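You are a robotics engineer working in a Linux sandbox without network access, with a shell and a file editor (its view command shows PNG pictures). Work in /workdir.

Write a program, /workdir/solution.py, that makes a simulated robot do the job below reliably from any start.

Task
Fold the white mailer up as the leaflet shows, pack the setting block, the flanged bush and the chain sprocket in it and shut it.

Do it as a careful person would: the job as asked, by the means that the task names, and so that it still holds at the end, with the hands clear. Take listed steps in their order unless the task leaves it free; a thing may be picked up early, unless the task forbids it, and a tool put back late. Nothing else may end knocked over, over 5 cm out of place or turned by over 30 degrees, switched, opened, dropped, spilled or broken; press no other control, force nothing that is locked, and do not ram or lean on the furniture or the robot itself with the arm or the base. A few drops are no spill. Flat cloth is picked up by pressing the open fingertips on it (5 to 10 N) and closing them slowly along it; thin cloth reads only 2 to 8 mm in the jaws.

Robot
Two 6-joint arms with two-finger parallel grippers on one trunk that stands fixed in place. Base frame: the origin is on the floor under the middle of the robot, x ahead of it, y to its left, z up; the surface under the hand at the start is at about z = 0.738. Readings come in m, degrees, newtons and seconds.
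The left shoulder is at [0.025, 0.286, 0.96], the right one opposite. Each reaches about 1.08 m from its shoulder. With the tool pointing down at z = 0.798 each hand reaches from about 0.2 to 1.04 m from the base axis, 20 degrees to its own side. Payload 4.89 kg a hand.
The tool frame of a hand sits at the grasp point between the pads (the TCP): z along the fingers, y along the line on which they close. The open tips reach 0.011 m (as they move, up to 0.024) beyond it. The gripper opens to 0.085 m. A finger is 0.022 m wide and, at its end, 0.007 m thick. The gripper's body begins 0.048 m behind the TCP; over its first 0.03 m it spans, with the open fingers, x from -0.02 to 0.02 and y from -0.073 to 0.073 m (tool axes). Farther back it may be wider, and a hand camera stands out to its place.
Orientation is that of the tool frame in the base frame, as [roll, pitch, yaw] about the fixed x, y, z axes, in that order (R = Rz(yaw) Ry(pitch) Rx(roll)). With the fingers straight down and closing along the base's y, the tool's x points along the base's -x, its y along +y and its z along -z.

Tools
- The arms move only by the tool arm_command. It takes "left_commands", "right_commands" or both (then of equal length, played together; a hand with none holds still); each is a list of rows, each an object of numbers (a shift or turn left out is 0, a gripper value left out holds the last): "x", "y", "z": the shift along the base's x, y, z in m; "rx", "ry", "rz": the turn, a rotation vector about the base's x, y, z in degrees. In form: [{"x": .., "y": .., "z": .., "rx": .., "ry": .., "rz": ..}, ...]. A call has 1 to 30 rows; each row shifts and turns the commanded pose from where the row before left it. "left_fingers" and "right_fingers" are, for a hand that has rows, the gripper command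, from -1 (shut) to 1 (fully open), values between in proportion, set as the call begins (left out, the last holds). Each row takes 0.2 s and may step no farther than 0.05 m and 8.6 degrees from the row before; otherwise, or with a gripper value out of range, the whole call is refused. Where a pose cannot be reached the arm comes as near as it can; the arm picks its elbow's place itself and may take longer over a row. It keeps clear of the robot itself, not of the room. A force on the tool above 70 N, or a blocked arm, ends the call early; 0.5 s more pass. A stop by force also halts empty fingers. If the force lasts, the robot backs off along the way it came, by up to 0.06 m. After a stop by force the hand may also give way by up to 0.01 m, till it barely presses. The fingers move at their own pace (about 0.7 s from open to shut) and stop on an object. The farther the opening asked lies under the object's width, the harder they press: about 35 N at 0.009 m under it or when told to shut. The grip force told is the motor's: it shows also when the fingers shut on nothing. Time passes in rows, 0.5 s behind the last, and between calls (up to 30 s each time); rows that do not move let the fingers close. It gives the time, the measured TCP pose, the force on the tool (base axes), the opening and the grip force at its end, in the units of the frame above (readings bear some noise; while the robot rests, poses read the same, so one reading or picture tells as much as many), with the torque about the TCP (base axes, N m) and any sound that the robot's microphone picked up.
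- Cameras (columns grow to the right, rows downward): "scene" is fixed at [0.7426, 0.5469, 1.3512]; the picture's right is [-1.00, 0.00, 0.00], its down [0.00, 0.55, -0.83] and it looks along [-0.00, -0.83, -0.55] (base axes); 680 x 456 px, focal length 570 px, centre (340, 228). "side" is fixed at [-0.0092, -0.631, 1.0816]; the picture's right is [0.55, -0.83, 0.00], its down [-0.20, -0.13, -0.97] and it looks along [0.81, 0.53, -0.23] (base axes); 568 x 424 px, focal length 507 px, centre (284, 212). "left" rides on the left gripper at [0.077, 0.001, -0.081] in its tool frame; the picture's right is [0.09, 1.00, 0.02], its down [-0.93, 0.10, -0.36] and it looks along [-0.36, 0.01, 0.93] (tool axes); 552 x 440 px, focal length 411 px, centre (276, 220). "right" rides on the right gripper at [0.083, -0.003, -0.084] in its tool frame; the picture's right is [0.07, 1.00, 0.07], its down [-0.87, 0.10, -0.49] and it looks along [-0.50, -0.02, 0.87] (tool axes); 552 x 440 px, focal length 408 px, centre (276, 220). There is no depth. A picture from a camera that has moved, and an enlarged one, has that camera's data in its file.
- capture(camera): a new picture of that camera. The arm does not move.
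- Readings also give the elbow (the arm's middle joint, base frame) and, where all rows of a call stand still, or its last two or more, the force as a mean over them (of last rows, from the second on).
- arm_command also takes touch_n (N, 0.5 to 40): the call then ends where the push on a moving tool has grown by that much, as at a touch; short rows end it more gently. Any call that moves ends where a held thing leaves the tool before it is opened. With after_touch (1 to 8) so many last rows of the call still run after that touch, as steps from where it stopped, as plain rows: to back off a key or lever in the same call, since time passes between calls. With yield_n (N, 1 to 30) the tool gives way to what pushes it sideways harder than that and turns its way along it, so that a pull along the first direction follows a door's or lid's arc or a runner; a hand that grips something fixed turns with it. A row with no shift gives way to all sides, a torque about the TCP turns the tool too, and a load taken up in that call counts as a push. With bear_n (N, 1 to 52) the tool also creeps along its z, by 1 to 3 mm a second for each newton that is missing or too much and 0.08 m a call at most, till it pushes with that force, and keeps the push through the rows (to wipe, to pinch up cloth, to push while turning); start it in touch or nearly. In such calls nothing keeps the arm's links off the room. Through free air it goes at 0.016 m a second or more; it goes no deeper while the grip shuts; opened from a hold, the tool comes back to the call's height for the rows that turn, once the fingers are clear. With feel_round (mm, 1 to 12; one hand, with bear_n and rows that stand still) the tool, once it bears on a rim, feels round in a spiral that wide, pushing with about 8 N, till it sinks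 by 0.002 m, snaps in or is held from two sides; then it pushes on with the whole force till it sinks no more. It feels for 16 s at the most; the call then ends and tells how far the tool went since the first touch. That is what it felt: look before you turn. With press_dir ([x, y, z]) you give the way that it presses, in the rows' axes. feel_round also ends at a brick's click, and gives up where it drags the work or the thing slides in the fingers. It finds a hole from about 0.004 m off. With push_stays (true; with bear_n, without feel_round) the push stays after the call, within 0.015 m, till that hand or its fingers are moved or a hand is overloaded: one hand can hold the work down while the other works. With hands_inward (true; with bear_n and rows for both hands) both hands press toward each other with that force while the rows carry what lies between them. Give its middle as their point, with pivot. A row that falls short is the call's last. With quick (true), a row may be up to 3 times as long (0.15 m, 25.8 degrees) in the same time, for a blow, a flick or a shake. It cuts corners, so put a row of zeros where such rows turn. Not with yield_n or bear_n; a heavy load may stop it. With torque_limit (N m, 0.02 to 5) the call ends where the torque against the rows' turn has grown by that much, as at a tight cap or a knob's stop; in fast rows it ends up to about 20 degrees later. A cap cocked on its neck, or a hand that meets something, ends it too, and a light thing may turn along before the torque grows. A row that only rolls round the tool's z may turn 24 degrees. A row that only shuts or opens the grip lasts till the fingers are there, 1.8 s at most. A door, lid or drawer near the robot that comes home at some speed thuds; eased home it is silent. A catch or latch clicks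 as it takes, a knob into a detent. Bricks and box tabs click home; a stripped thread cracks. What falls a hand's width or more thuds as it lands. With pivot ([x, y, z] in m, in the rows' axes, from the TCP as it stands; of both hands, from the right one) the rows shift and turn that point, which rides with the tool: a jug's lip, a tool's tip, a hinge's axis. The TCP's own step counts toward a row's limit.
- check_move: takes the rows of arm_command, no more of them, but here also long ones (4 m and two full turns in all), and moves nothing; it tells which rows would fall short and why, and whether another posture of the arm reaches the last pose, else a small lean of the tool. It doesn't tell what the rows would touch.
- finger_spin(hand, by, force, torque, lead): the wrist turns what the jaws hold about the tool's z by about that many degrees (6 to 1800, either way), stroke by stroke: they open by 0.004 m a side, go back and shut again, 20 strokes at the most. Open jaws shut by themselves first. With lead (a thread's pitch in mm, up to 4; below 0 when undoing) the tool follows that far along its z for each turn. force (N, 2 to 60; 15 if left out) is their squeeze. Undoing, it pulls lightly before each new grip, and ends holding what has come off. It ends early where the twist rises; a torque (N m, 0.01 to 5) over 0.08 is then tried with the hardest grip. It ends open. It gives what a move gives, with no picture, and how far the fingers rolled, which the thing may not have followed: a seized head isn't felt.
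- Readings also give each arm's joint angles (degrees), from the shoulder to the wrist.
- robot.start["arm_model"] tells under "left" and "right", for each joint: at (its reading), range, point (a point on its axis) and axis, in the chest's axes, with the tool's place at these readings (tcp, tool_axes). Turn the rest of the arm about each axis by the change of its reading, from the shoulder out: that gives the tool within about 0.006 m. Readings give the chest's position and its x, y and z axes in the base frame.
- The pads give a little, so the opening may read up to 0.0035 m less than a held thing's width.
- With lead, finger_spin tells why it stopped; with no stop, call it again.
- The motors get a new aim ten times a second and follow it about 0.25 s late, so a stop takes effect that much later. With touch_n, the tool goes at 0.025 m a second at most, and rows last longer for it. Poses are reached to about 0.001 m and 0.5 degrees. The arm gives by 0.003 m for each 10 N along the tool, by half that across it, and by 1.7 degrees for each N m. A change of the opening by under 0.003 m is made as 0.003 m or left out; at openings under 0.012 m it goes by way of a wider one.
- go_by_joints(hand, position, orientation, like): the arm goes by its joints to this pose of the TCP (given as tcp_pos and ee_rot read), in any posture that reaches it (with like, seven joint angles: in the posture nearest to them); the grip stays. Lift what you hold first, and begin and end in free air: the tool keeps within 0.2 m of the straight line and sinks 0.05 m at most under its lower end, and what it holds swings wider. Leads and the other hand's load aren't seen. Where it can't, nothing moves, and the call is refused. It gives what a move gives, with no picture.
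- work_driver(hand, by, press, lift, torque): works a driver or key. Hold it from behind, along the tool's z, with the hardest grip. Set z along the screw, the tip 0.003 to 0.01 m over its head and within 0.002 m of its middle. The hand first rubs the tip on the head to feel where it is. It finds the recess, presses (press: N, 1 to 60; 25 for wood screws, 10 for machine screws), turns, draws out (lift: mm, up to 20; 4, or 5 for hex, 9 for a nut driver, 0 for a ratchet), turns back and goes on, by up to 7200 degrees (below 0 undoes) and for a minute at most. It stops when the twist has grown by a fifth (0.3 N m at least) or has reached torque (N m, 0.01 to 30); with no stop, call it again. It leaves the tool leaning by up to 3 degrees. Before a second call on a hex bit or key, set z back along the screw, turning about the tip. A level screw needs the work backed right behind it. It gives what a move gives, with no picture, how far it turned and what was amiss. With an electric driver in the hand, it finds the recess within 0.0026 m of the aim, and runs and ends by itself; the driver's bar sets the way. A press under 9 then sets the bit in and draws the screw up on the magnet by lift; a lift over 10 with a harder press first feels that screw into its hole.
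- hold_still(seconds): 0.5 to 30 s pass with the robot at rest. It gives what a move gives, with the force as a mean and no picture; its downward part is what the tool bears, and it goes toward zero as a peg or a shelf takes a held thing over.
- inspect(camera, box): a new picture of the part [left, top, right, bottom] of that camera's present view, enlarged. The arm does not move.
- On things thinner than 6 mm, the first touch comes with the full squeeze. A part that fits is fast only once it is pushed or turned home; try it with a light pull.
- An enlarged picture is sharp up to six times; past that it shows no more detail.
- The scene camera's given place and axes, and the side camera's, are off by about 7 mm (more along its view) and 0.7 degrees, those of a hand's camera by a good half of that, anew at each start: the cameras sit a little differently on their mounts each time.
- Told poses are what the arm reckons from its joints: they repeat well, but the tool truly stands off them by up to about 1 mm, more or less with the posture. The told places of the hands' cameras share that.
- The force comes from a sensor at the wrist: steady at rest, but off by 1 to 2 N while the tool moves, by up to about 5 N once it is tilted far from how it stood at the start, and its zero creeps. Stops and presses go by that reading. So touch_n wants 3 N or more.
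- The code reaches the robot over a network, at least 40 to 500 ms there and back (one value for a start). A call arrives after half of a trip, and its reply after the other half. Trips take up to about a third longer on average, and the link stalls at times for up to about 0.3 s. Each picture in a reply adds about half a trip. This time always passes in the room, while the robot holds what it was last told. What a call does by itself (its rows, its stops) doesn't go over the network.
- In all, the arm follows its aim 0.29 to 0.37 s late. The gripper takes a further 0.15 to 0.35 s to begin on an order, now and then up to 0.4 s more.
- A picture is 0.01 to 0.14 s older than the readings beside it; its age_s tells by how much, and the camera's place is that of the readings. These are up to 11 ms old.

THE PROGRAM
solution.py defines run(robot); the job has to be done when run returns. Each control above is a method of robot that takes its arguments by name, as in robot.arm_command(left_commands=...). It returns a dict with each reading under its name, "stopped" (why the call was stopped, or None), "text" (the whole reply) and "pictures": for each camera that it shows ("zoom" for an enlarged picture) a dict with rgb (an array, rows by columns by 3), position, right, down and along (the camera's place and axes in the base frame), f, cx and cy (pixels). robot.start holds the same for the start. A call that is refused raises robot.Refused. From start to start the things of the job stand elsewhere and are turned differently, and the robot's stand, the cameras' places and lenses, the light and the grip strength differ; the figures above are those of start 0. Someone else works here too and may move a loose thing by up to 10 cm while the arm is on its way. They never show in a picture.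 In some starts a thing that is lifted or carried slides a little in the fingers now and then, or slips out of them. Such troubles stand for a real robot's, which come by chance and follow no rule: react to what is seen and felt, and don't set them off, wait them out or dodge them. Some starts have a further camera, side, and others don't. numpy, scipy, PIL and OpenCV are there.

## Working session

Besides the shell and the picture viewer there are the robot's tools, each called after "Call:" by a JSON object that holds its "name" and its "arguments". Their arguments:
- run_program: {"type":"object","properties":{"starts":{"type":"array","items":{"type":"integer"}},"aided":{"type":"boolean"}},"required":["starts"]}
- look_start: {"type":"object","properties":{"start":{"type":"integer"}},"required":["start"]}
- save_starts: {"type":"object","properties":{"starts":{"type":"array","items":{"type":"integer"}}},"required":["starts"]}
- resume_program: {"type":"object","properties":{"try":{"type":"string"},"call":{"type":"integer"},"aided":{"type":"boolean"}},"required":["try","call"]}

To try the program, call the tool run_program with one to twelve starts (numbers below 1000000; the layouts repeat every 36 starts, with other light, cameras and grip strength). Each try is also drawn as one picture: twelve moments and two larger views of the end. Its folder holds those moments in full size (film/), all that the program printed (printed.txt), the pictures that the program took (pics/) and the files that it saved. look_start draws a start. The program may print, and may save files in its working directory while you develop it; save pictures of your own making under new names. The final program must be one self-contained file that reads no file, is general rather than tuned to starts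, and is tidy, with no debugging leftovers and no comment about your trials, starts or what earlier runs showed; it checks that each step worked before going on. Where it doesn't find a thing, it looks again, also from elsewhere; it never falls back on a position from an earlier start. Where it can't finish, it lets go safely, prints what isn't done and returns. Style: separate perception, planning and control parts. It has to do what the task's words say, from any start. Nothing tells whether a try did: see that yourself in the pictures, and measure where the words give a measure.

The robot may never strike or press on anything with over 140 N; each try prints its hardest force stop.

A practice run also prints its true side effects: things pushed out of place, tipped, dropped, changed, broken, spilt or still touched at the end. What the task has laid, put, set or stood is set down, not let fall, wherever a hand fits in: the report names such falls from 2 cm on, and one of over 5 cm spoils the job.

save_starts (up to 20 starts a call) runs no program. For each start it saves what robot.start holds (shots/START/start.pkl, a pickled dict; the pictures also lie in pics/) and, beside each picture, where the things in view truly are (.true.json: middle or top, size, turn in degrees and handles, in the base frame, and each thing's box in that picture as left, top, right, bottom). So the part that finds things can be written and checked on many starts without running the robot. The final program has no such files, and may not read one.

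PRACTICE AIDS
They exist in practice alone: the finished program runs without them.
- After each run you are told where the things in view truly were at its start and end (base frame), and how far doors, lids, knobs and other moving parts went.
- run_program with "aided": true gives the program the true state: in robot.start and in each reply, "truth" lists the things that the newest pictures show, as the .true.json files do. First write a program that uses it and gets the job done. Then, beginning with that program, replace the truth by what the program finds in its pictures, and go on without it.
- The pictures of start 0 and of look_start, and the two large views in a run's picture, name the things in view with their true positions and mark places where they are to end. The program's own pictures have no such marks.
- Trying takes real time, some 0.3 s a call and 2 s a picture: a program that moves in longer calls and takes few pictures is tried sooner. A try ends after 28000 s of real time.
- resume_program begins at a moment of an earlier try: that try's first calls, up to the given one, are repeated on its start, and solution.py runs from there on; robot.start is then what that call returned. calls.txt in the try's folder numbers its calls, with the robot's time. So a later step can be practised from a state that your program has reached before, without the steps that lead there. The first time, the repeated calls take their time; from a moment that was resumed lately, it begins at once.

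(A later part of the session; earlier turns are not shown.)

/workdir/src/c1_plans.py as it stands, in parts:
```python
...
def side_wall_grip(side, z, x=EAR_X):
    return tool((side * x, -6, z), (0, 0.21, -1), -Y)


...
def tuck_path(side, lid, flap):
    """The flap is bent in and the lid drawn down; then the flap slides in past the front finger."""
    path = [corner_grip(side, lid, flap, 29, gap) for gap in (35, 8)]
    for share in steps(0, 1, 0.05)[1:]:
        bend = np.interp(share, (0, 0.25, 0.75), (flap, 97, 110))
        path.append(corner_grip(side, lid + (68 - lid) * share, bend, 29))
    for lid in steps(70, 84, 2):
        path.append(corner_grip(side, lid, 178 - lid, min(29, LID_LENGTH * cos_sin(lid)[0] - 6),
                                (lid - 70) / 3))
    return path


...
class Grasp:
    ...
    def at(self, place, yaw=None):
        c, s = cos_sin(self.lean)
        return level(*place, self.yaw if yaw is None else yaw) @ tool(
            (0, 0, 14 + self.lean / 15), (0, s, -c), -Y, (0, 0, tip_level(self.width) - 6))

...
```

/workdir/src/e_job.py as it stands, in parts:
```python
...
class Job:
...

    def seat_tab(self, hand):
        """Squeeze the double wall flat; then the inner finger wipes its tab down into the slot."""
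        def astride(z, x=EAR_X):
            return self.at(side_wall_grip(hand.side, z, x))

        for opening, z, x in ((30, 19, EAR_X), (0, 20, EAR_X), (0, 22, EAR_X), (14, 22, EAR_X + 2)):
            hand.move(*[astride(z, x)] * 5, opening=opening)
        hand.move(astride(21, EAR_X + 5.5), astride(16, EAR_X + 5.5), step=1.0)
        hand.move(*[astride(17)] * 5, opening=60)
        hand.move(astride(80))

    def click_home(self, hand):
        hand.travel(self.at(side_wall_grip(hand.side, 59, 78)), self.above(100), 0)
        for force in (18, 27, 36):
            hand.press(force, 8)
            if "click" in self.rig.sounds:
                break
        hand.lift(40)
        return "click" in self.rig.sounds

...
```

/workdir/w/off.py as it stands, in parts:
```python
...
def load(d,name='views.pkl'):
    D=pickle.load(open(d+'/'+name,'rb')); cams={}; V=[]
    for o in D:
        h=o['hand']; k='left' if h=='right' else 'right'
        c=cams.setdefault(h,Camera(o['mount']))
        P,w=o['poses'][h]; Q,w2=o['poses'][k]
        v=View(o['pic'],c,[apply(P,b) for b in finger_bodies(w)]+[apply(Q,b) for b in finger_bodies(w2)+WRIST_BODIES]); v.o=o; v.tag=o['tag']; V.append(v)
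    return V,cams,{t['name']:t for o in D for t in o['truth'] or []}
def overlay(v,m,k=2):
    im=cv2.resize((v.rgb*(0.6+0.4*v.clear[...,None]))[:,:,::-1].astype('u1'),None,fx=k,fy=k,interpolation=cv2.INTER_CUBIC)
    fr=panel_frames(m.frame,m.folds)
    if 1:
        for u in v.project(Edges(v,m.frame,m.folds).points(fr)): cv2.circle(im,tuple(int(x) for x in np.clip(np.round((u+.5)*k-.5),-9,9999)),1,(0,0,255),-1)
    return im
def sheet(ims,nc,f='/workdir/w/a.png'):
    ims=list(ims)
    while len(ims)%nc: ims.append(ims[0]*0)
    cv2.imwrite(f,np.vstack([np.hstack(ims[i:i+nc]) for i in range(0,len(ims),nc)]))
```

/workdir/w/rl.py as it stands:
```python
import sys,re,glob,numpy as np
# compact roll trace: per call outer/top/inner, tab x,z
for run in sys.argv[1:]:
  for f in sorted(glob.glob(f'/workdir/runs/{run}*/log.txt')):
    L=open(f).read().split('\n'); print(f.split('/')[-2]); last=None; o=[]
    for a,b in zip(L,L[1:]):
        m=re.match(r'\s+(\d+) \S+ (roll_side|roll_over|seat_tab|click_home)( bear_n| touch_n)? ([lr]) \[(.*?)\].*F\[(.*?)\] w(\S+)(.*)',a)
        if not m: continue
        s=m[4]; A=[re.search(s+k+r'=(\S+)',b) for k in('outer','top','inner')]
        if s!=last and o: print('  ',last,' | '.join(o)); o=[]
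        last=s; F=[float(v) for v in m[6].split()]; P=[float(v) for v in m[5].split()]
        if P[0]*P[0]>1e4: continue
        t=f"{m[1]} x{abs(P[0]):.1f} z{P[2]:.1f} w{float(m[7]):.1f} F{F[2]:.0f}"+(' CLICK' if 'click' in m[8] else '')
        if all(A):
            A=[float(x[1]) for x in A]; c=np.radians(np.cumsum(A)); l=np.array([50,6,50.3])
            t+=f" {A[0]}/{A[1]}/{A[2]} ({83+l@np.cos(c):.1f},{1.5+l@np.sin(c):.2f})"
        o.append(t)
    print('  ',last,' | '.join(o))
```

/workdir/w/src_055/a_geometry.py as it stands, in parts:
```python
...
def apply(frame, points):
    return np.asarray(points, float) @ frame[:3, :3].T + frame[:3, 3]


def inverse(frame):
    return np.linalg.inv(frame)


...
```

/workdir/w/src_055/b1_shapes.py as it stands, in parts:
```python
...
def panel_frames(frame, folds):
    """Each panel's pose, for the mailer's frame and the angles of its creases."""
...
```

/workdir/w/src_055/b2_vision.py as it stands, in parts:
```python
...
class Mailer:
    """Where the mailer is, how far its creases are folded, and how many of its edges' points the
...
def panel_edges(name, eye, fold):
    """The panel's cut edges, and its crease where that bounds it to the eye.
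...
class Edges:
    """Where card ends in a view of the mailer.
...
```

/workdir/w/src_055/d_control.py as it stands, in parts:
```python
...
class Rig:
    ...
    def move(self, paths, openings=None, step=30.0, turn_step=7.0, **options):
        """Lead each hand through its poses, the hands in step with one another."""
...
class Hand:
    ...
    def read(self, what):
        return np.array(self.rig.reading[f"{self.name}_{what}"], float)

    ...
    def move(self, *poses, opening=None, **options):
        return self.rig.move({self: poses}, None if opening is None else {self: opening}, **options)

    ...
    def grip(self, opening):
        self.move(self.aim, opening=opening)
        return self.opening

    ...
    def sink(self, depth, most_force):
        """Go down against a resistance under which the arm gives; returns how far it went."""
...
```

```bash
cd /workdir; for s in 37 42; do sed -n '/STEP roll_sides/,/STEP pack/p' runs/057_start$s/log.txt | grep '^SEE\|^NOT\|^FIX\|^INJ' | cut -c1-130; python w/rl.py 057_start$s | cut -c1-1150;  sed -n '/STEP roll_sides/,/STEP pack/p' runs/057_start$s/log.txt | grep -o 'front=[0-9.]* \|back=[0-9.]* ' | head -24 | tr -d '\n'; echo; done; python w/rl.py 057_start39 057_start38 | cut -c1-1000
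```

```text
SEE #49 call 243 agr 0.61 [648.7  -0.9 733.3] -98.9 err [-1.5 -1.1 -1.7] 1.1 front=82/84 back=76/76
SEE #51 call 255 agr 0.80 [651.2  -2.  733.3] -99.6 err [-1.  -0.  -1.2] 0.4 front=90/89 back=85/85
SEE #53 call 280 agr 0.72 [651.7  -1.6 733.3] -99.8 err [-1.6  0.5 -1.2] 0.2 front=89/90 back=85/86
SEE #55 call 302 agr 0.72 [651.7  -1.8 733.3] -99.9 err [-1.4  0.6 -1.2] 0.1 front=89/90 back=85/86
SEE #57 call 324 agr 0.64 [650.3  -1.8 733.3] -99.7 err [-1.3 -0.1 -2. ] 0.3 front=86/89 back=91/89
SEE #59 call 358 agr 0.63 [650.1  -1.6 733.3] -99.7 err [-1.2 -0.1 -1.7] 0.3 front=86/89 back=91/89
057_start37
   r 261 x83.3 z23.4 w50.8 F4 89.4/95.2/48.7 (47.5,10.69) | 263 x79.7 z19.3 w30.0 F1 88.7/96.2/62.6 (58.9,4.50) | 265 x80.0 z21.2 w9.2 F4 90.0/69.7/110.4 (77.5,3.28) | 267 x80.3 z21.2 w9.2 F-0 90.0/69.7/110.4 (77.5,3.28) | 269 x81.0 z22.2 w14.4 F0 89.3/72.0/101.7 (71.8,3.49) | 271 x82.9 z19.3 w14.8 F6 89.3/72.0/101.7 (71.8,3.49) | 273 x79.8 z17.1 w60.3 F0 84.8/60.8/79.7 (47.2,18.93) | 275 x80.4 z80.3 w60.3 F-0 51.3/51.1/62.0 (64.5,59.91) | 283 x72.3 z18.5 w30.0 F1 87.5/71.7/79.6 (53.5,10.56) | 285 x80.4 z18.3 w30.0 F-0 88.0/70.8/89.9 (60.9,6.78) | 287 x81.2 z19.5 w9.2 F0 90.0/70.3/109.8 (77.4,3.22) | 289 x81.2 z20.6 w9.2 F-1 90.0/70.1/110.0 (77.4,3.24) | 291 x82.1 z21.6 w14.4 F0 89.4/71.4/103.0 (72.4,3.46) | 293 x84.4 z18.9 w14.8 F5 89.4/71.4/103.1 (72.5,3.46) | 295 x81.1 z16.4 w60.3 F0 89.3/71.0/103.1 (72.2,3.55) | 297 x80.8 z79.9 w60.3 F0 51.6/53.9/63.9 (63.0,55.72) | 305 x71.8 z17.6 w30.4 F1 88.0/69.8/81.7 (53.7,10.40) | 307 x80.0 z18.9 w30.0 F0 87.9/69.3/90.8 (60.5,7.15) | 309 x80.5 z19.1 w9.2 F0 90.0/70.3/109.8 (77.4,3.22) | 311 x80.8 z20.3 w9.2 F-1 90.0/70.1/110.0 (77.4,3.24) | 313 x82.4 z21.3 w14.0 F-0 89.8/69.8/108.5 (75.9,3
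front=89.4 front=89.6 front=89.6 front=89.6 front=89.6 front=89.6 front=89.6 back=85.5 front=89.6 front=89.6 front=89.6 front=89.6 front=89.6 front=89.6 front=89.6 back=85.5 front=89.3 front=89.2 back=88.8 front=89.2 back=88.8 front=89.2 front=89.1 back=88.8 
SEE #52 call 267 agr 0.89 [609.9   1.5 735.2] -84.9 err [ 0.7 -0.1 -0.3] 0.1 front=82/82 back=76/76
SEE #54 call 278 agr 0.85 [612.9   1.8 735.2] -84.9 err [ 0.9  0.5 -0.6] 0.1 front=88/88 back=85/86
SEE #56 call 303 agr 0.79 [612.7   1.8 735.2] -84.7 err [ 0.9  0.3 -0.3] 0.3 front=88/88 back=86/86
INJECT
SEE #58 call 319 agr 0.80 [612.6   1.8 735.2] -84.9 err [ 0.9  0.1 -0.3] 0.1 front=88/88 back=86/87
SEE #60 call 341 agr 0.70 [612.9   1.8 735.2] -84.8 err [ 0.9  0.4 -0.3] 0.2 front=88/89 back=86/87
SEE #62 call 363 agr 0.74 [612.8   1.8 735.2] -84.9 err [ 1.   0.  -0.3] 0.1 front=88/89 back=86/87
057_start42
   l 284 x82.8 z23.2 w49.9 F4 90.1/97.2/46.7 (47.4,10.04) | 286 x79.3 z19.5 w30.4 F1 88.7/98.0/59.7 (58.0,4.69) | 288 x80.0 z21.5 w9.3 F5 90.3/69.0/111.1 (77.5,3.32) | 290 x80.2 z21.4 w9.3 F0 90.2/69.1/110.9 (77.4,3.32) | 292 x81.2 z21.7 w14.1 F0 89.5/70.6/104.8 (73.3,3.44) | 294 x83.3 z19.3 w14.7 F5 89.5/70.8/104.7 (73.4,3.41) | 296 x79.9 z17.5 w60.2 F0 89.5/70.4/104.9 (73.2,3.47) | 298 x79.8 z80.2 w60.2 F1 89.4/70.3/104.7 (73.0,3.52) | 306 x72.0 z19.3 w30.1 F1 87.7/71.8/79.1 (53.2,10.63) | 308 x79.7 z19.2 w30.1 F1 87.9/70.9/89.2 (60.4,7.00) | 310 x79.6 z19.2 w19.8 F1 88.7/71.7/95.8 (66.5,4.65) | 312 x80.1 z19.4 w60.5 F0 84.9/66.0/73.9 (46.5,18.78) | 314 x79.9 z80.5 w60.2 F0 51.4/54.3/62.3 (63.4,56.81) | 322 x72.0 z18.6 w30.1 F2 87.5/72.0/79.6 (53.7,10.39) | 324 x79.9 z18.5 w30.1 F0 88.0/71.0/90.0 (61.1,6.66) | 326 x80.4 z19.0 w9.3 F0 90.0/70.3/109.9 (77.5,3.22) | 328 x80.8 z20.3 w9.3 F-1 90.0/70.0/110.1 (77.4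,3.25) | 330 x81.3 z21.4 w14.4 F-0 89.3/71.4/102.9 (72.3,3.49) | 332 x83.3 z18.6 w14.7 F5 89.3/71.4/103.0 (72.4,3.48) | 334 x80.0 z16.6 w60.2 F0 89.3/71.0/103.1 (72.2,3.55) | 336 x80.0 z79.3 w60.2 F0 51.6/54.3/64.2 (62.9,55.10
front=88.1 front=88.1 front=88.3 front=88.4 back=86.5 front=88.4 front=88.4 front=88.4 front=88.4 front=88.5 front=88.5 front=88.5 front=88.6 front=88.6 front=88.6 front=88.6 front=88.6 front=88.6 front=88.6 front=88.7 
057_start39
   r 254 x84.3 z23.5 w50.8 F3 90.6/98.1/47.3 (48.4,8.89) | 256 x80.0 z20.1 w30.4 F2 89.4/98.1/59.8 (58.2,4.31) | 258 x78.4 z20.2 w21.6 F3 88.7/97.7/61.4 (59.2,4.25) | 260 x77.5 z20.5 w60.4 F0 86.5/87.3/46.6 (41.8,19.45) | 262 x80.7 z80.4 w60.4 F-1 50.4/56.4/33.0 (74.7,78.24) | 270 x71.4 z19.3 w30.0 F1 88.4/97.5/51.8 (51.5,8.35) | 272 x79.6 z19.1 w30.4 F-0 88.7/97.9/60.5 (58.6,4.46) | 274 x80.2 z19.7 w9.6 F-0 89.9/71.2/108.9 (77.4,3.14) | 276 x80.6 z21.2 w9.6 F-2 89.9/71.0/109.1 (77.4,3.16) | 278 x82.5 z22.0 w14.4 F0 89.5/77.0/101.9 (76.2,2.62) | 280 x85.7 z17.5 w15.2 F2 CLICK 89.6/80.8/99.7 (77.5,2.20) | 282 x80.3 z17.2 w59.6 F-0 89.5/80.8/98.3 (76.3,2.22) | 284 x80.5 z80.2 w59.6 F-1 89.5/80.8/98.3 (76.3,2.22) | 290 x77.3 z99.5 w0.0 F0 89.5/80.8/98.3 (76.3,2.22) | 292 x78.1 z59.0 w0.0 F-0 89.5/80.8/98.3 (76.3,2.22) | 294 x77.1 z54.0 w0.0 F17 90.1/94.6/84.6 (76.3,0.71) | 296 x77.7 z85.4 w0.0 F-0 89.4/94.6/84.6 (76.3,0.79)
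   l 319 x84.5 z22.6 w50.8 F3 90.5/99.3/47.9 (49.8,7.96) | 321 x79.3 z19.1 w30.8 F2 88.7/97.6/61.5 (59.2,4.26) | 323 x81.2 z20.7 w9.2 F3 89.9/71.2/108.9 (77.4,3.14) | 325 x80.7 z21.0 w9.2 F0 89.9/71.1/109.0 (77.4,3.15) | 327 x82.5 z21.2 w14.4 F1 89.6/75.3/103.6 (76.2,2.78) | 329 x84.1 z18.0 w16.0 F5 CLICK 89.6/80.4/100.1 (77.5,2.24) | 331 x80.7 z16.7 w60.0 F0 89.5/80.4/98.6 (76.2,2.27) | 333 x80.4 z79.6 w60.0 F0 89.5/80.4/98.6 (76.2,2.27) | 339 x77.6 z99.2 w0.0 F1 89.5/80.4/98.6 (76.2,2.27) | 341 x77.7 z59.3 w0.0 F1 89.5/80.4/98.6 (76.2,2.27) | 343 x76.9 z53.3 w0.0 F17 89.9/94.5/84.6 (76.2,0.75) | 345 x78.0 z85.2 w0.0 F-0 89.4/94.5/84.6 (76.2,0.81)
057_start38
   l 272 x83.9 z23.2 w50.4 F2 89.8/97.4/49.0 (49.2,8.95) | 274 x80.0 z19.4 w30.7 F-0 88.7/97.7/61.4 (59.2,4.25) | 276 x80.2 z21.6 w9.1 F2 90.0/70.2/109.9 (77.4,3.23) | 278 x80.2 z21.6 w9.1 F-1 90.0/70.2/109.9 (77.4,3.23) | 280 x82.1 z21.8 w13.9 F-1 89.7/74.1/104.7 (76.2,2.89) | 282 x84.5 z17.2 w14.4 F1 89.6/79.5/100.9 (77.5,2.33) | 284 x80.5 z17.2 w60.5 F-1 89.5/79.7/99.4 (76.3,2.34) | 286 x80.9 z79.9 w60.5 F-2 89.5/79.7/99.4 (76.3,2.34) | 292 x78.2 z99.1 w0.0 F-1 89.5/79.7/99.4 (76.3,2.34) | 294 x78.2 z59.4 w0.0 F-1 89.5/79.7/99.4 (76.3,2.34) | 296 x76.7 z52.9 w0.0 F19 CLICK 90.2/94.4/84.7 (76.2,0.72) | 298 x78.0 z84.3 w0.0 F-1 89.4/94.4/84.7 (76.2,0.82)
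   r 316 x83.9 z22.9 w50.9 F3 90.5/99.4/46.6 (48.9,8.52) | 318 x78.8 z19.5 w30.5 F2 88.7/97.6/61.5 (59.2,4.26) | 320 x80.1 z21.5 w9.1 F8 90.1/68.7/111.4 (77.5,3.37) | 322 x80.1 z21.4 w9.1 F-0 90.1/68.4/111.6 (77.4,3.40) | 324 x80.4 z21.9 w14.4 F0 89.4/71.2/103.4 (72.6,3.47) | 326 x81.6 z20.0 w15.1 F8 89.4/71.0/104.0 (73.0,3.45) | 328 x79.6 z16.8 w60.5 F1 85.1/62.0/79.7 (47.8,17.91) | 330 x79.9 z79.6 w60.5 F0 51.5/55.4/63.1 (62.8,55.11) | 338 x71.5 z18.8 w30.0 F1 87.0/71.4/80.5 (54.1,10.57) | 340 x79.2 z18.7 w30.0 F0 88.2/70.8/91.8 (62.4,6.12) | 342 x79.8 z19.8 w9.1 F0 90.0/70.5/109.7 (77.5,3.20) | 344 x79.6 z21.1 w9.1 F-2 90.0/70.1/110.0 (77.4,3.24) | 346 x81.5 z22.1 w13.9 F0 89.7/74.0/104.9 (76.3,2.90) | 348 x83.0 z18.0 w14.9 F5 89.7/78.3/102.1 (77.5,2.45) | 350 x79.8 z17.0 w60.5 F0 89.5/78.9/100.1 (76.2,2.42) | 352 x79.6 z79.9 w60.5 F0 89.5/78.9/100.1 (76.2,2.42) | 358 x78.6 z100.1 w0.0 F0 89.5/78.9/100.1 (76.2,2.42) | 360 x77.6 z59.1 w0.0 F1 89.5/78.9/100.1 (76.2,2.42) | 362 x77.0 z
```

```bash
cd /workdir && f(){ grep -A1 "^   \($2\) " runs/057_start$1/log.txt | grep -v '^--' | sed 's/  */ /g; s/\[ /[/g; s/[lr]\(top\|inner\|outer\)=[0-9.]* //g' | paste -s -d' \n' | cut -c1-220; }; f 37 '265\|267\|269\|271\|313\|315\|317'; f 42 '290\|292\|294'; f 38 '280\|282\|322\|324\|326\|346\|348'; python w/rl.py 057_start37 | cut -c1100-2300; for s in 38 39 41; do echo; sed -n '/STEP shut/,$p' runs/057_start$s/log.txt | grep -A1 ' tuck . \[ *-\?[01]\.\|press_lid bear\|^SEE\|^FIX\|^NOT' | grep -v '^--\| rest \| observe ' | sed 's/  */ /g; s/\[ /[/g; s/[lr]\([fb]ear\|top\|inner\|outer\|wing\)=[0-9./]* *//g; s/ e\[[^]]*\]//' | cut -c1-110 | tail -n +5 | paste -s -d' \n'; done
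```

```text
 265 628.7 seat_tab r [80. -5.7 21.2] e[0. 0.3 1.2] F[0.2 0.7 3.9] w9.2  front=89.6 lfear=90.5 lbear=90.5 rfear=89.5 rbear=89.5 [0.652, -0.002, 0.736] -99.0
 267 630.8 seat_tab r [80.3 -5.9 21.2] e[0.3 0.1 -0.8] F[0.4 -0.3 -0.1] w9.2  front=89.6 lfear=90.5 lbear=90.5 rfear=89.5 rbear=89.5 [0.652, -0.003, 0.736] -99.0
 269 633.0 seat_tab r [81. -5.8 22.2] e[-1. 0.2 0.2] F[-4.1 0.3 0.4] w14.4  lfear=89.5 lbear=89.5 rfear=89.4 rbear=89.4 [0.651, -0.004, 0.736] -99.0
 271 636.1 seat_tab r [82.9 -5.3 19.3] e[-2.6 0.7 3.4] F[-7.4 0.8 5.5] w14.8  front=89.6 lfear=88.6 lbear=88.7 rfear=89.4 rbear=89.4 [0.651, -0.006, 0.736] -99.0
 313 697.5 seat_tab r [82.4 -5.8 21.3] e[0.4 0.2 -0.7] F[0.1 -0.3 -0.4] w14.0  lfear=89.9 lbear=90.0 rfear=89.5 rbear=89.5 [0.65, -0.003, 0.737] -100.0
 315 700.7 seat_tab r [84.4 -6.4 16.9] e[-1.1 -0.5 1. ] F[-4.5 0.8 3.4] w14.4  lfear=89.3 lbear=89.3 rfear=89.5 rbear=89.5 [0.649, -0.004, 0.736] -100.0
 317 702.8 seat_tab r [80.2 -5.5 16.7] e[0.2 0.5 -0.3] F[-0.5 -0.1 -0.2] w60.3  lfear=89.9 lbear=89.9 rfear=89.5 rbear=89.5 [0.65, -0.003, 0.737] -100.0
 290 637.6 seat_tab l [-80.2 -5.7 21.4] e[-0.2 0.3 -0.6] F[-1. -1.3 0.3] w9.3  lfear=89.6 lbear=89.6 rfear=90.0 rbear=90.2 [0.613, 0.002, 0.737] -85.0
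 292 639.7 seat_tab l [-81.2 -5.4 21.7] e[0.8 0.6 -0.3] F[1.9 0.7 0. ] w14.1  lfear=89.4 lbear=89.4 rfear=89.7 rbear=89.9 [0.613, 0.003, 0.737] -85.0
 294 642.6 seat_tab l [-83.3 -5.3 19.3] e[2.2 0.7 3.3] F[6.4 0.4 5.1] w14.7  lfear=89.4 lbear=89.4 rfear=88.8 rbear=89.0 [0.613, 0.005, 0.737] -85.0
 280 664.1 seat_tab l [-82.1 -6.6 21.8] e[-0.1 -0.6 -0.2] F[1.5 -0. -0.7] w13.9  lfear=89.5 lbear=89.5 rfear=89.5 rbear=89.6 [0.633, 0.002, 0.749] -81.0
 282 667.3 seat_tab l [-84.5 -5.8 17.2] e[1. 0.2 1.2] F[3.9 -0.4 1.4] w14.4  front=90.4 lfear=89.5 lbear=89.4 rfear=88.8 rbear=88.8 [0.633, 0.004, 0.749] -82.0
 322 732.9 seat_tab r [80.1 -6.5 21.4] e[0.1 -0.5 -0.6] F[-0.6 -0.5 -0.1] w9.1  lfear=89.4 lbear=89.4 rfear=89.5 rbear=89.5 [0.634, 0.0, 0.749] -81.0
 324 735.1 seat_tab r [80.4 -6.6 21.9] e[-1.6 -0.7 -0.1] F[-4.5 0.1 0.2] w14.4  lfear=89.4 lbear=89.4 rfear=89.4 rbear=89.5 [0.634, 0.0, 0.749] -81.0
 326 738.4 seat_tab r [81.6 -6.6 20. ] e[-4. -0.6 4.1] F[-10.9 -0.9 7.9] w15.1  lfear=89.4 lbear=89.4 rfear=89.4 rbear=89.4 [0.634, 0.0, 0.749] -81.0
 346 769.2 seat_tab r [81.5 -6.8 22.1] e[-0.5 -0.8 0.1] F[-1.1 0.2 0. ] w13.9  lfear=89.4 lbear=89.4 rfear=89.5 rbear=89.5 [0.633, 0.0, 0.75] -81.0
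 348 772.5 seat_tab r [83. -6.7 18. ] e[-2.6 -0.7 2. ] F[-8.2 -0.4 4.7] w14.9  lfear=89.4 lbear=89.4 rfear=89.5 rbear=89.4 [0.633, 0.0, 0.749] -81.0

| 313 x82.4 z21.3 w14.0 F-0 89.8/69.8/108.5 (75.9,3.32) | 315 x84.4 z16.9 w14.4 F3 89.8/70.5/107.7 (75.8,3.25) | 317 x80.2 z16.7 w60.3 F-0 89.7/70.0/108.0 (75.6,3.32) | 319 x80.3 z79.9 w60.3 F0 89.7/70.0/107.8 (75.4,3.33) | 325 x77.6 z99.9 w0.0 F0 | 327 x78.3 z58.9 w0.0 F1 51.6/52.5/64.5 (63.3,56.45) | 329 x77.5 z53.1 w0.0 F18 51.3/52.8/69.8 (62.8,51.69) | 331 x77.0 z53.0 w0.0 F26 52.3/49.3/73.4 (62.3,51.32) | 333 x76.5 z52.8 w0.0 F37 53.4/46.2/76.5 (61.6,50.98) | 335 x78.2 z76.1 w0.0 F0 51.6/48.8/64.5 (64.4,59.69) | 339 x71.6 z18.9 w30.0 F1 87.9/70.3/80.5 (53.1,10.72) | 341 x79.8 z18.6 w30.0 F1 88.0/69.7/90.6 (60.6,7.01) | 343 x80.7 z19.7 w9.2 F0 90.0/70.2/109.9 (77.4,3.23) | 345 x80.7 z21.3 w9.2 F-1 90.0/70.0/110.2 (77.5,3.25) | 347 x82.0 z22.4 w14.0 F0 89.8/69.8/108.4 (75.8,3.32) | 349 x84.5 z17.6 w14.8 F3 89.8/70.5/107.7 (75.8,3.25) | 351 x79.8 z17.1 w60.3 F1 89.7/70.0/108.1 (75.7,3.32) | 353 x80.0 z80.0 w60.3 F-0 89.7/70.0/107.9 (75.5,3.33) | 359 x78.5 z99.2 w0.0 F1 | 361 x77.9 z58.4 w0.0 F0 51.7/52.4/64.7 (63.2,56.33) | 363 x77.4 z53.3 w0.0 F18 51.5/52.3/70.3 (62.7,51.63) | 365 x76.8 z53.1 w0.0 F27 52.6/48.9/73.8 (62.0,51.22) | 367 x76.1 z52.9 w0.0 F34 53.8/45.7/77.0 (61.3,50.

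 508 1131.0 tuck r [-0.3 -24.5 77.4] F[-0.1 -2.6 3.2] w38.4  front=90.4 back=91.4 lid=57.0 flap=107.1 [0.7, 0.016, 0.749] -80.0
 510 1134.2 tuck r [-1.1 -34.7 58.3] F[0.1 0.1 3. ] w37.9  front=89.6 back=91.4 lid=80.0 flap=97.9 [0.7, 0.016, 0.749] -80.0
 512 1136.3 tuck r [-1.3 -34.6 157. ] F[-0.5 -0. 0.1] w37.9  back=91.3 lid=80.0 flap=97.9 [0.7, 0.016, 0.749] -80.0
NOT SEEN SEE #88 call 524 agr 0.71 [700.5 15.8 747.5] -80.4 err [-0.2 0.2 -0. ] -0.4 lid=1/80 flap=44/98 
FIXED lid FIXED flap
 525 1175.7 press_lid r [-0.2 -34.5 128.4] F[-0.1 -0.4 0.1] w0.0  531 1182.6 press_lid bear_n r [-0.4 -33.8 47.7] F[0.1 -1.6 4.8] w0.0
 front=89.5 lid=91.5 flap=87.9 [0.7, 0.016, 0.749] -80.0 SEE #92 call 544 agr 0.67 [699.1 15. 747.5] -80.7 err [0.6 -1.4 -0. ] -0.7 lid=84/92 flap=86/88 
 545 1231.6 press_lid r [-0.9 -34.7 128.3] F[-0.3 -0.2 0.4] w0.0  551 1238.5 press_lid bear_n r [0.6 -33.9 47.4] F[0.5 -2.7 6.8] w0.0
 front=89.3 lid=91.5 flap=87.9 [0.7, 0.016, 0.749] -80.0 SEE #96 call 564 agr 0.66 [699.2 14.9 747.5] -80.5 err [0.7 -1.2 -0. ] -0.5 lid=84/92 flap=86/88 
 565 1286.5 press_lid r [-0.2 -34.2 128.5] F[-0.1 -0.2 0.4] w0.0  571 1293.3 press_lid bear_n r [-0.4 -33.6 47.3] F[0.8 -3.5 8.6] w0.0
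 front=89.3 lid=91.5 flap=87.9 [0.7, 0.016, 0.749] -80.0 SEE #100 call 584 agr 0.63 [699.5 15.1 747.5] -80.5 err [0.5 -1.1 -0. ] -0.5 lid=84/92 flap=86/88 
 585 1341.6 press_lid r [0.2 -34.3 128.5] F[-0.4 0.3 0.6] w0.0  591 1348.5 press_lid bear_n r [0.1 -33.6 47.3] F[0.5 -2.4 6.9] w0.0
 front=89.3 lid=91.5 flap=87.9 [0.701, 0.016, 0.749] -80.0 SEE #104 call 604 agr 0.62 [699.5 14.9 747.5] -80.5 err [0.7 -1.4 -0. ] -0.5 lid=84/92 flap=85/88 
 605 1397.1 press_lid r [0.1 -33.9 129.2] F[-0.2 0.1 0.4] w0.0  611 1404.2 press_lid bear_n r [0.2 -33.8 47.1] F[0.7 -3.1 8.7] w0.0
 front=89.3 lid=91.5 flap=87.9 [0.701, 0.016, 0.749] -80.0 SEE #106 call 620 agr 0.61 [700. 15.4 747.5] -80.2 err [0.2 -1.1 -0. ] -0.2 lid=94/92 flap=89/88 

 485 1012.0 tuck l [-0.3 -25.5 77.4] F[-0.1 -2.1 3.6] w38.8  front=89.5 back=91.3 lid=60.3 flap=105.8 [0.699, -0.009, 0.744] -97.0
 487 1014.9 tuck l [-0.2 -34.2 58. ] F[0.7 -0.2 3.2] w38.0  front=89.4 back=91.4 lid=80.8 flap=97.3 [0.699, -0.009, 0.744] -97.0
 489 1016.5 tuck l [-0.7 -34.6 156.8] F[0.5 -0.4 -0.4] w38.0  back=91.4 lid=80.8 flap=97.3 [0.699, -0.009, 0.744] -97.0
SEE #82 call 497 agr 0.65 [699.3 -8.1 742.1] -97.2 err [-1.2 0. -0.4] -0.2 lid=83/81 flap=82/97  FIXED flap
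 498 1032.1 press_lid l [-0.4 -34.2 129.8] F[0.5 -0.8 0.2] w0.0  504 1038.0 press_lid bear_n l [0.6 -34.3 48.4] F[-0.1 -1.4 6.9] w0.0
 front=89.4 lid=91.5 flap=87.9 [0.699, -0.009, 0.744] -97.0 SEE #84 call 513 agr 0.64 [699.5 -8. 742.1] -97.2 err [-1.4 0.2 -0.4] -0.2 lid=94/92 flap=89/88 

 529 1190.3 tuck l [0.9 -25.1 77.5] F[-0.2 -3.2 2. ] w38.4  front=89.5 back=91.4 lid=57.8 flap=107.2 [0.706, -0.019, 0.733] -105.0
 531 1193.7 tuck l [0.6 -34.4 58.5] F[-0.4 1.2 2.4] w38.4  front=89.4 back=91.1 lid=80.8 flap=97.2 [0.707, -0.019, 0.733] -105.0
 533 1195.9 tuck l [0.5 -34.8 157.1] F[-0.7 0.6 -0.7] w37.9  back=91.1 lid=80.8 flap=97.2 [0.707, -0.019, 0.733] -105.0
SEE #91 call 541 agr 0.72 [707.8 -19.6 731.2] -104.3 err [0.2 1. -0.3] 0.7 lid=83/81 flap=80/97  FIXED flap
 542 1212.7 press_lid l [-0.7 -34.7 129.9] F[-0.9 0.2 0.2] w0.0  548 1219.9 press_lid bear_n l [0.1 -33.5 48.4] F[-1. -1.6 6.6] w0.0
 front=89.4 lid=91.5 flap=87.9 [0.707, -0.019, 0.733] -105.0 SEE #93 call 557 agr 0.63 [707.5 -19.6 731.2] -104.2 err [0.4 0.4 -0.3] 0.8 lid=92/92 flap=81/88 
```

```bash
cd /workdir && python - <<'EOF'
p='src/e_job.py'; s=open(p).read()
a=s.index("    def seat_tab(self"); b=s.index("    def click_home(self")
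s=s[:a]+'''    def seat_tab(self, hand):
        """Squeeze the double wall flat and draw the inner wall down, so that its tab enters the slot."""
        for opening, z in ((30, 19), (0, 20), (0, 22)):
            hand.move(*[self.at(side_wall_grip(hand.side, z))] * 5, opening=opening)
        hand.sink(3.5, 34)
        hand.grip(60)
        hand.move(self.at(side_wall_grip(hand.side, 80)))

'''+s[b:]
open(p,'w').write(s)
p='src/c1_plans.py'; s=open(p).read()
s=s.replace("(flap, 97, 110)","(flap, 97, 113.5)")
open(p,'w').write(s)
EOF
cat w/ov.py w/t5.py w/t6.py; python w/ov.py 057_start38 81 82 85 86 91 92
```

```text
exec(open('/workdir/w/off.py').read())
d=glob.glob('runs/'+sys.argv[1]+'*')[0]; V,cams,T=load(d); ims=[]
for a in sys.argv[2:]:
    v=V[int(a)]; v.camera.error=v.o['error']; f=v.o.get('fit') or v.o.get('guess')
    ims.append(overlay(v,Mailer(*f[:2]),1.5) if f else cv2.resize(v.rgb[:,:,::-1].astype('u1'),None,fx=1.5,fy=1.5))
sheet(ims,min(2,len(ims)))
exec(open('/workdir/w/off.py').read())
d=glob.glob('runs/'+sys.argv[1]+'*')[0]; V,cams,T=load(d); ims=[]
vs=[V[int(a)] for a in sys.argv[2:]]; v=vs[0]; v.camera.error=v.o['error']; F,folds,creases,cases=v.o['guess']; R=[]
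for c in cases:
    t=time.time(); g=search_mailer(vs,Mailer(F,{**folds,**c}),9,4); m=fit_mailer(vs,g,{"x": 8, "y": 8, "yaw": 4,**{n:8 for n in creases}})
    print(list(c.values()),(inverse(F)@m.frame)[:2,3],m.evidence,round(m.agreement,2),[round(m.folds[n]) for n in creases],'%.1f'%(time.time()-t)); R.append(m)
m=max(R,key=lambda m:m.evidence); sheet([overlay(v,m,1.3) for v in vs],2)
exec(open('/workdir/w/off.py').read())
z=open('src/z_debug.py').read(); exec(z[z.index('_short='):z.index('class _P')])
np.set_printoptions(precision=1)
for pat in sys.argv[1:]:
  for d in sorted(glob.glob('runs/'+pat+'*')):
    V,cams,T=load(d); G={}
    for i,v in enumerate(V):
        if 'guess' in v.o and v.o['guess'][2]: G.setdefault(id(v.o['guess']),[]).append(v); v.i=i
    for vs in G.values():
        vs=vs[:2]; v=vs[0]; v.camera.error=v.o['error']; F,folds,creases,cases=v.o['guess']
        R=sorted([fit_mailer(vs,search_mailer(vs,Mailer(F,{**folds,**c}),9,4),{"x": 8, "y": 8, "yaw": 4,**{n:8 for n in creases}}) for c in cases],key=lambda m:-m.evidence); m=R[0]
        T={t['name']:t for v in vs for t in v.o['truth'] or []}; s=''
        if 'white mailer' in T:
            E=[apply(m.frame,(0,0,1.5))-np.array(T['white mailer']['centre'])*1000]+[apply(m.frame,PANELS[k].hinge)-np.array(T[_tname(k)]['pivot'])*1000 for k in ('front','back',('outer',1),('outer',-1)) if _tname(k) in T]
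            s=f" err {m.frame[:3,:3].T@np.mean(E,0)} {wrap(yaw_of(m.frame)-T['white mailer']['yaw']):.1f}"
        print(d[5:],v.i,[r.evidence.item() for r in R[:2]],'%.2f'%m.agreement,s,*[f"{_short(k)}={m.folds[k]:.1f}"+(f"/{T[_tname(k)]['now']:.1f}" if _tname(k) in T else '') for k in creases])
```

View /workdir/w/a.png

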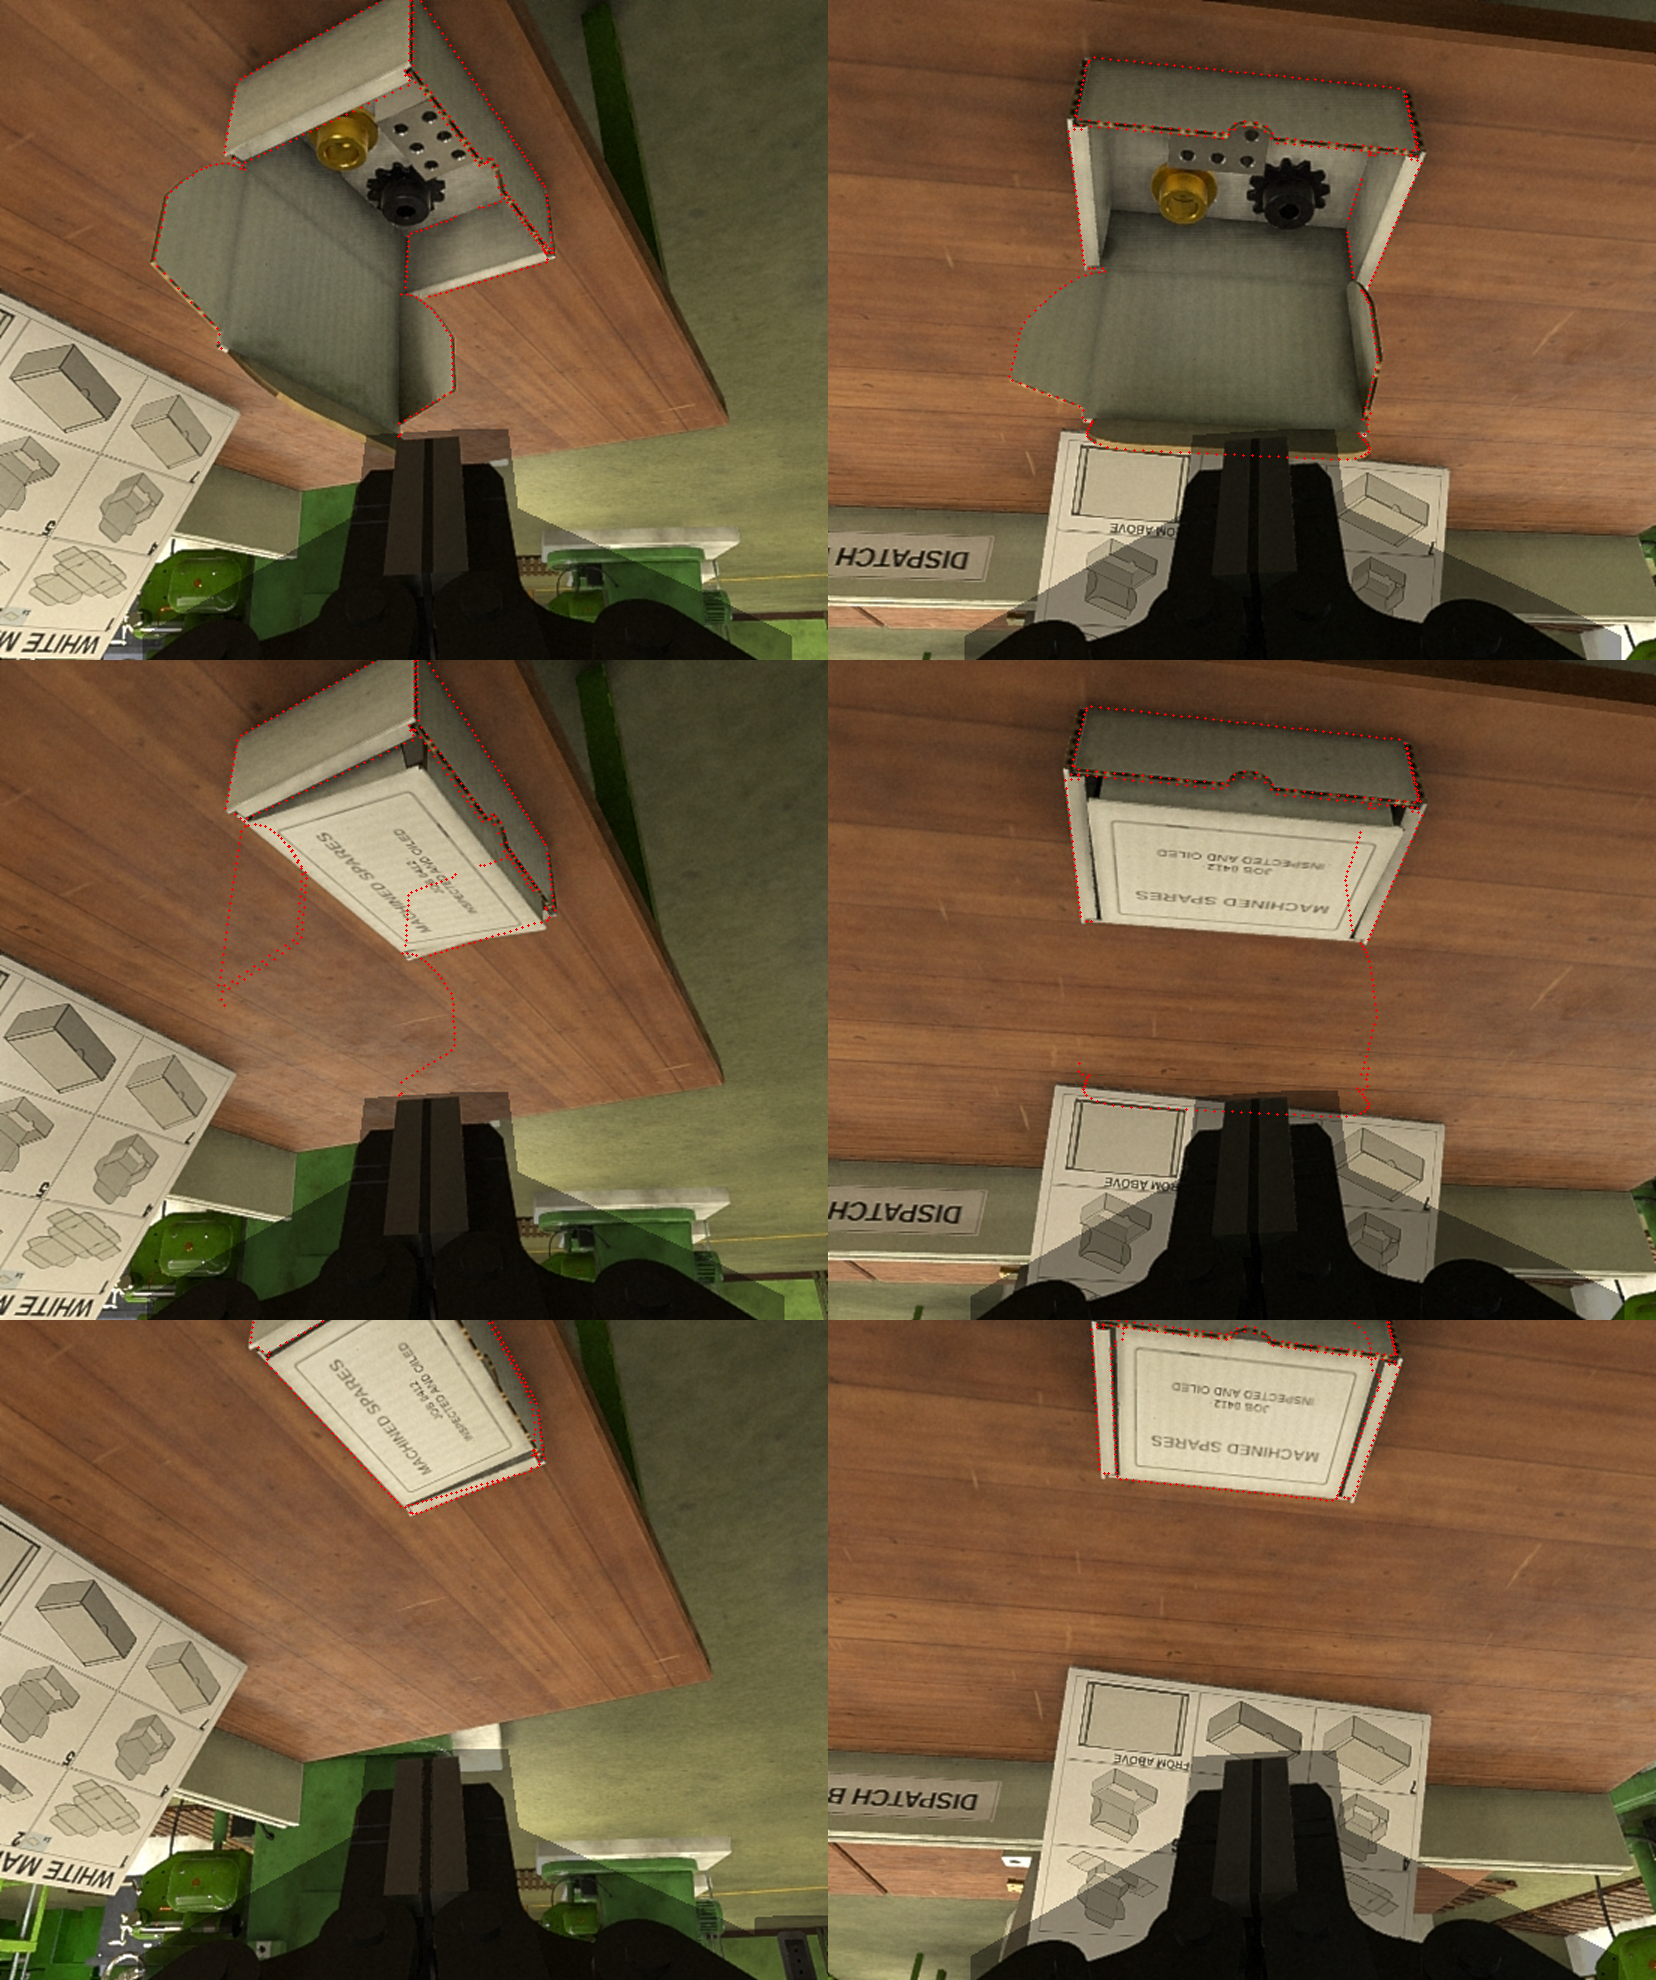

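```bash
cd /workdir && cat w/off.py; cat > w/t10.py <<'EOF'
exec(open('/workdir/w/off.py').read())
V,cams,T=load('runs/057_start38'); ims=[]
for i in (81,82):
    v=V[i]; v.camera.error=v.o['error']; F,folds=v.o['fit']; E=Edges(v,F,folds); fr=panel_frames(F,folds)
    print({k:(e.shape[1],panel_edges(k,apply(inverse(fr[k]),v.eye),folds[k])[1].sum().item(),round(folds[k])) for k,e in E.of_panel.items() if k[0] in('top','inner','outer')})
    ims.append(overlay(v,Mailer(F,folds),3)[0:700,400:1250])
sheet(ims,2)
EOF
python w/t10.py
```

```text
import glob,pickle,sys,time
src=''.join(open(f).read() for f in sorted(glob.glob('/workdir/src/[abc]*.py')) if 'b0' not in f)
exec(compile(src,'src','exec'))
np.set_printoptions(precision=2,suppress=True,linewidth=170)
def load(d,name='views.pkl'):
    D=pickle.load(open(d+'/'+name,'rb')); cams={}; V=[]
    for o in D:
        h=o['hand']; k='left' if h=='right' else 'right'
        c=cams.setdefault(h,Camera(o['mount']))
        P,w=o['poses'][h]; Q,w2=o['poses'][k]
        v=View(o['pic'],c,[apply(P,b) for b in finger_bodies(w)]+[apply(Q,b) for b in finger_bodies(w2)+WRIST_BODIES]); v.o=o; v.tag=o['tag']; V.append(v)
    return V,cams,{t['name']:t for o in D for t in o['truth'] or []}
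def overlay(v,m,k=2):
    im=cv2.resize((v.rgb*(0.6+0.4*v.clear[...,None]))[:,:,::-1].astype('u1'),None,fx=k,fy=k,interpolation=cv2.INTER_CUBIC)
    fr=panel_frames(m.frame,m.folds)
    if 1:
        for u in v.project(Edges(v,m.frame,m.folds).points(fr)): cv2.circle(im,tuple(int(x) for x in np.clip(np.round((u+.5)*k-.5),-9,9999)),1,(0,0,255),-1)
    return im
def sheet(ims,nc,f='/workdir/w/a.png'):
    ims=list(ims)
    while len(ims)%nc: ims.append(ims[0]*0)
    cv2.imwrite(f,np.vstack([np.hstack(ims[i:i+nc]) for i in range(0,len(ims),nc)]))
{('outer', -1): (1, 0, 90), ('top', -1): (22, 24, 94), ('inner', -1): (53, 0, 85), ('outer', 1): (61, 26, 90), ('top', 1): (8, 0, 94), ('inner', 1): (48, 24, 85)}
{('outer', -1): (12, 0, 90), ('top', -1): (28, 24, 94), ('inner', -1): (42, 0, 85), ('outer', 1): (0, 0, 90), ('top', 1): (31, 24, 94), ('inner', 1): (0, 0, 85)}
```

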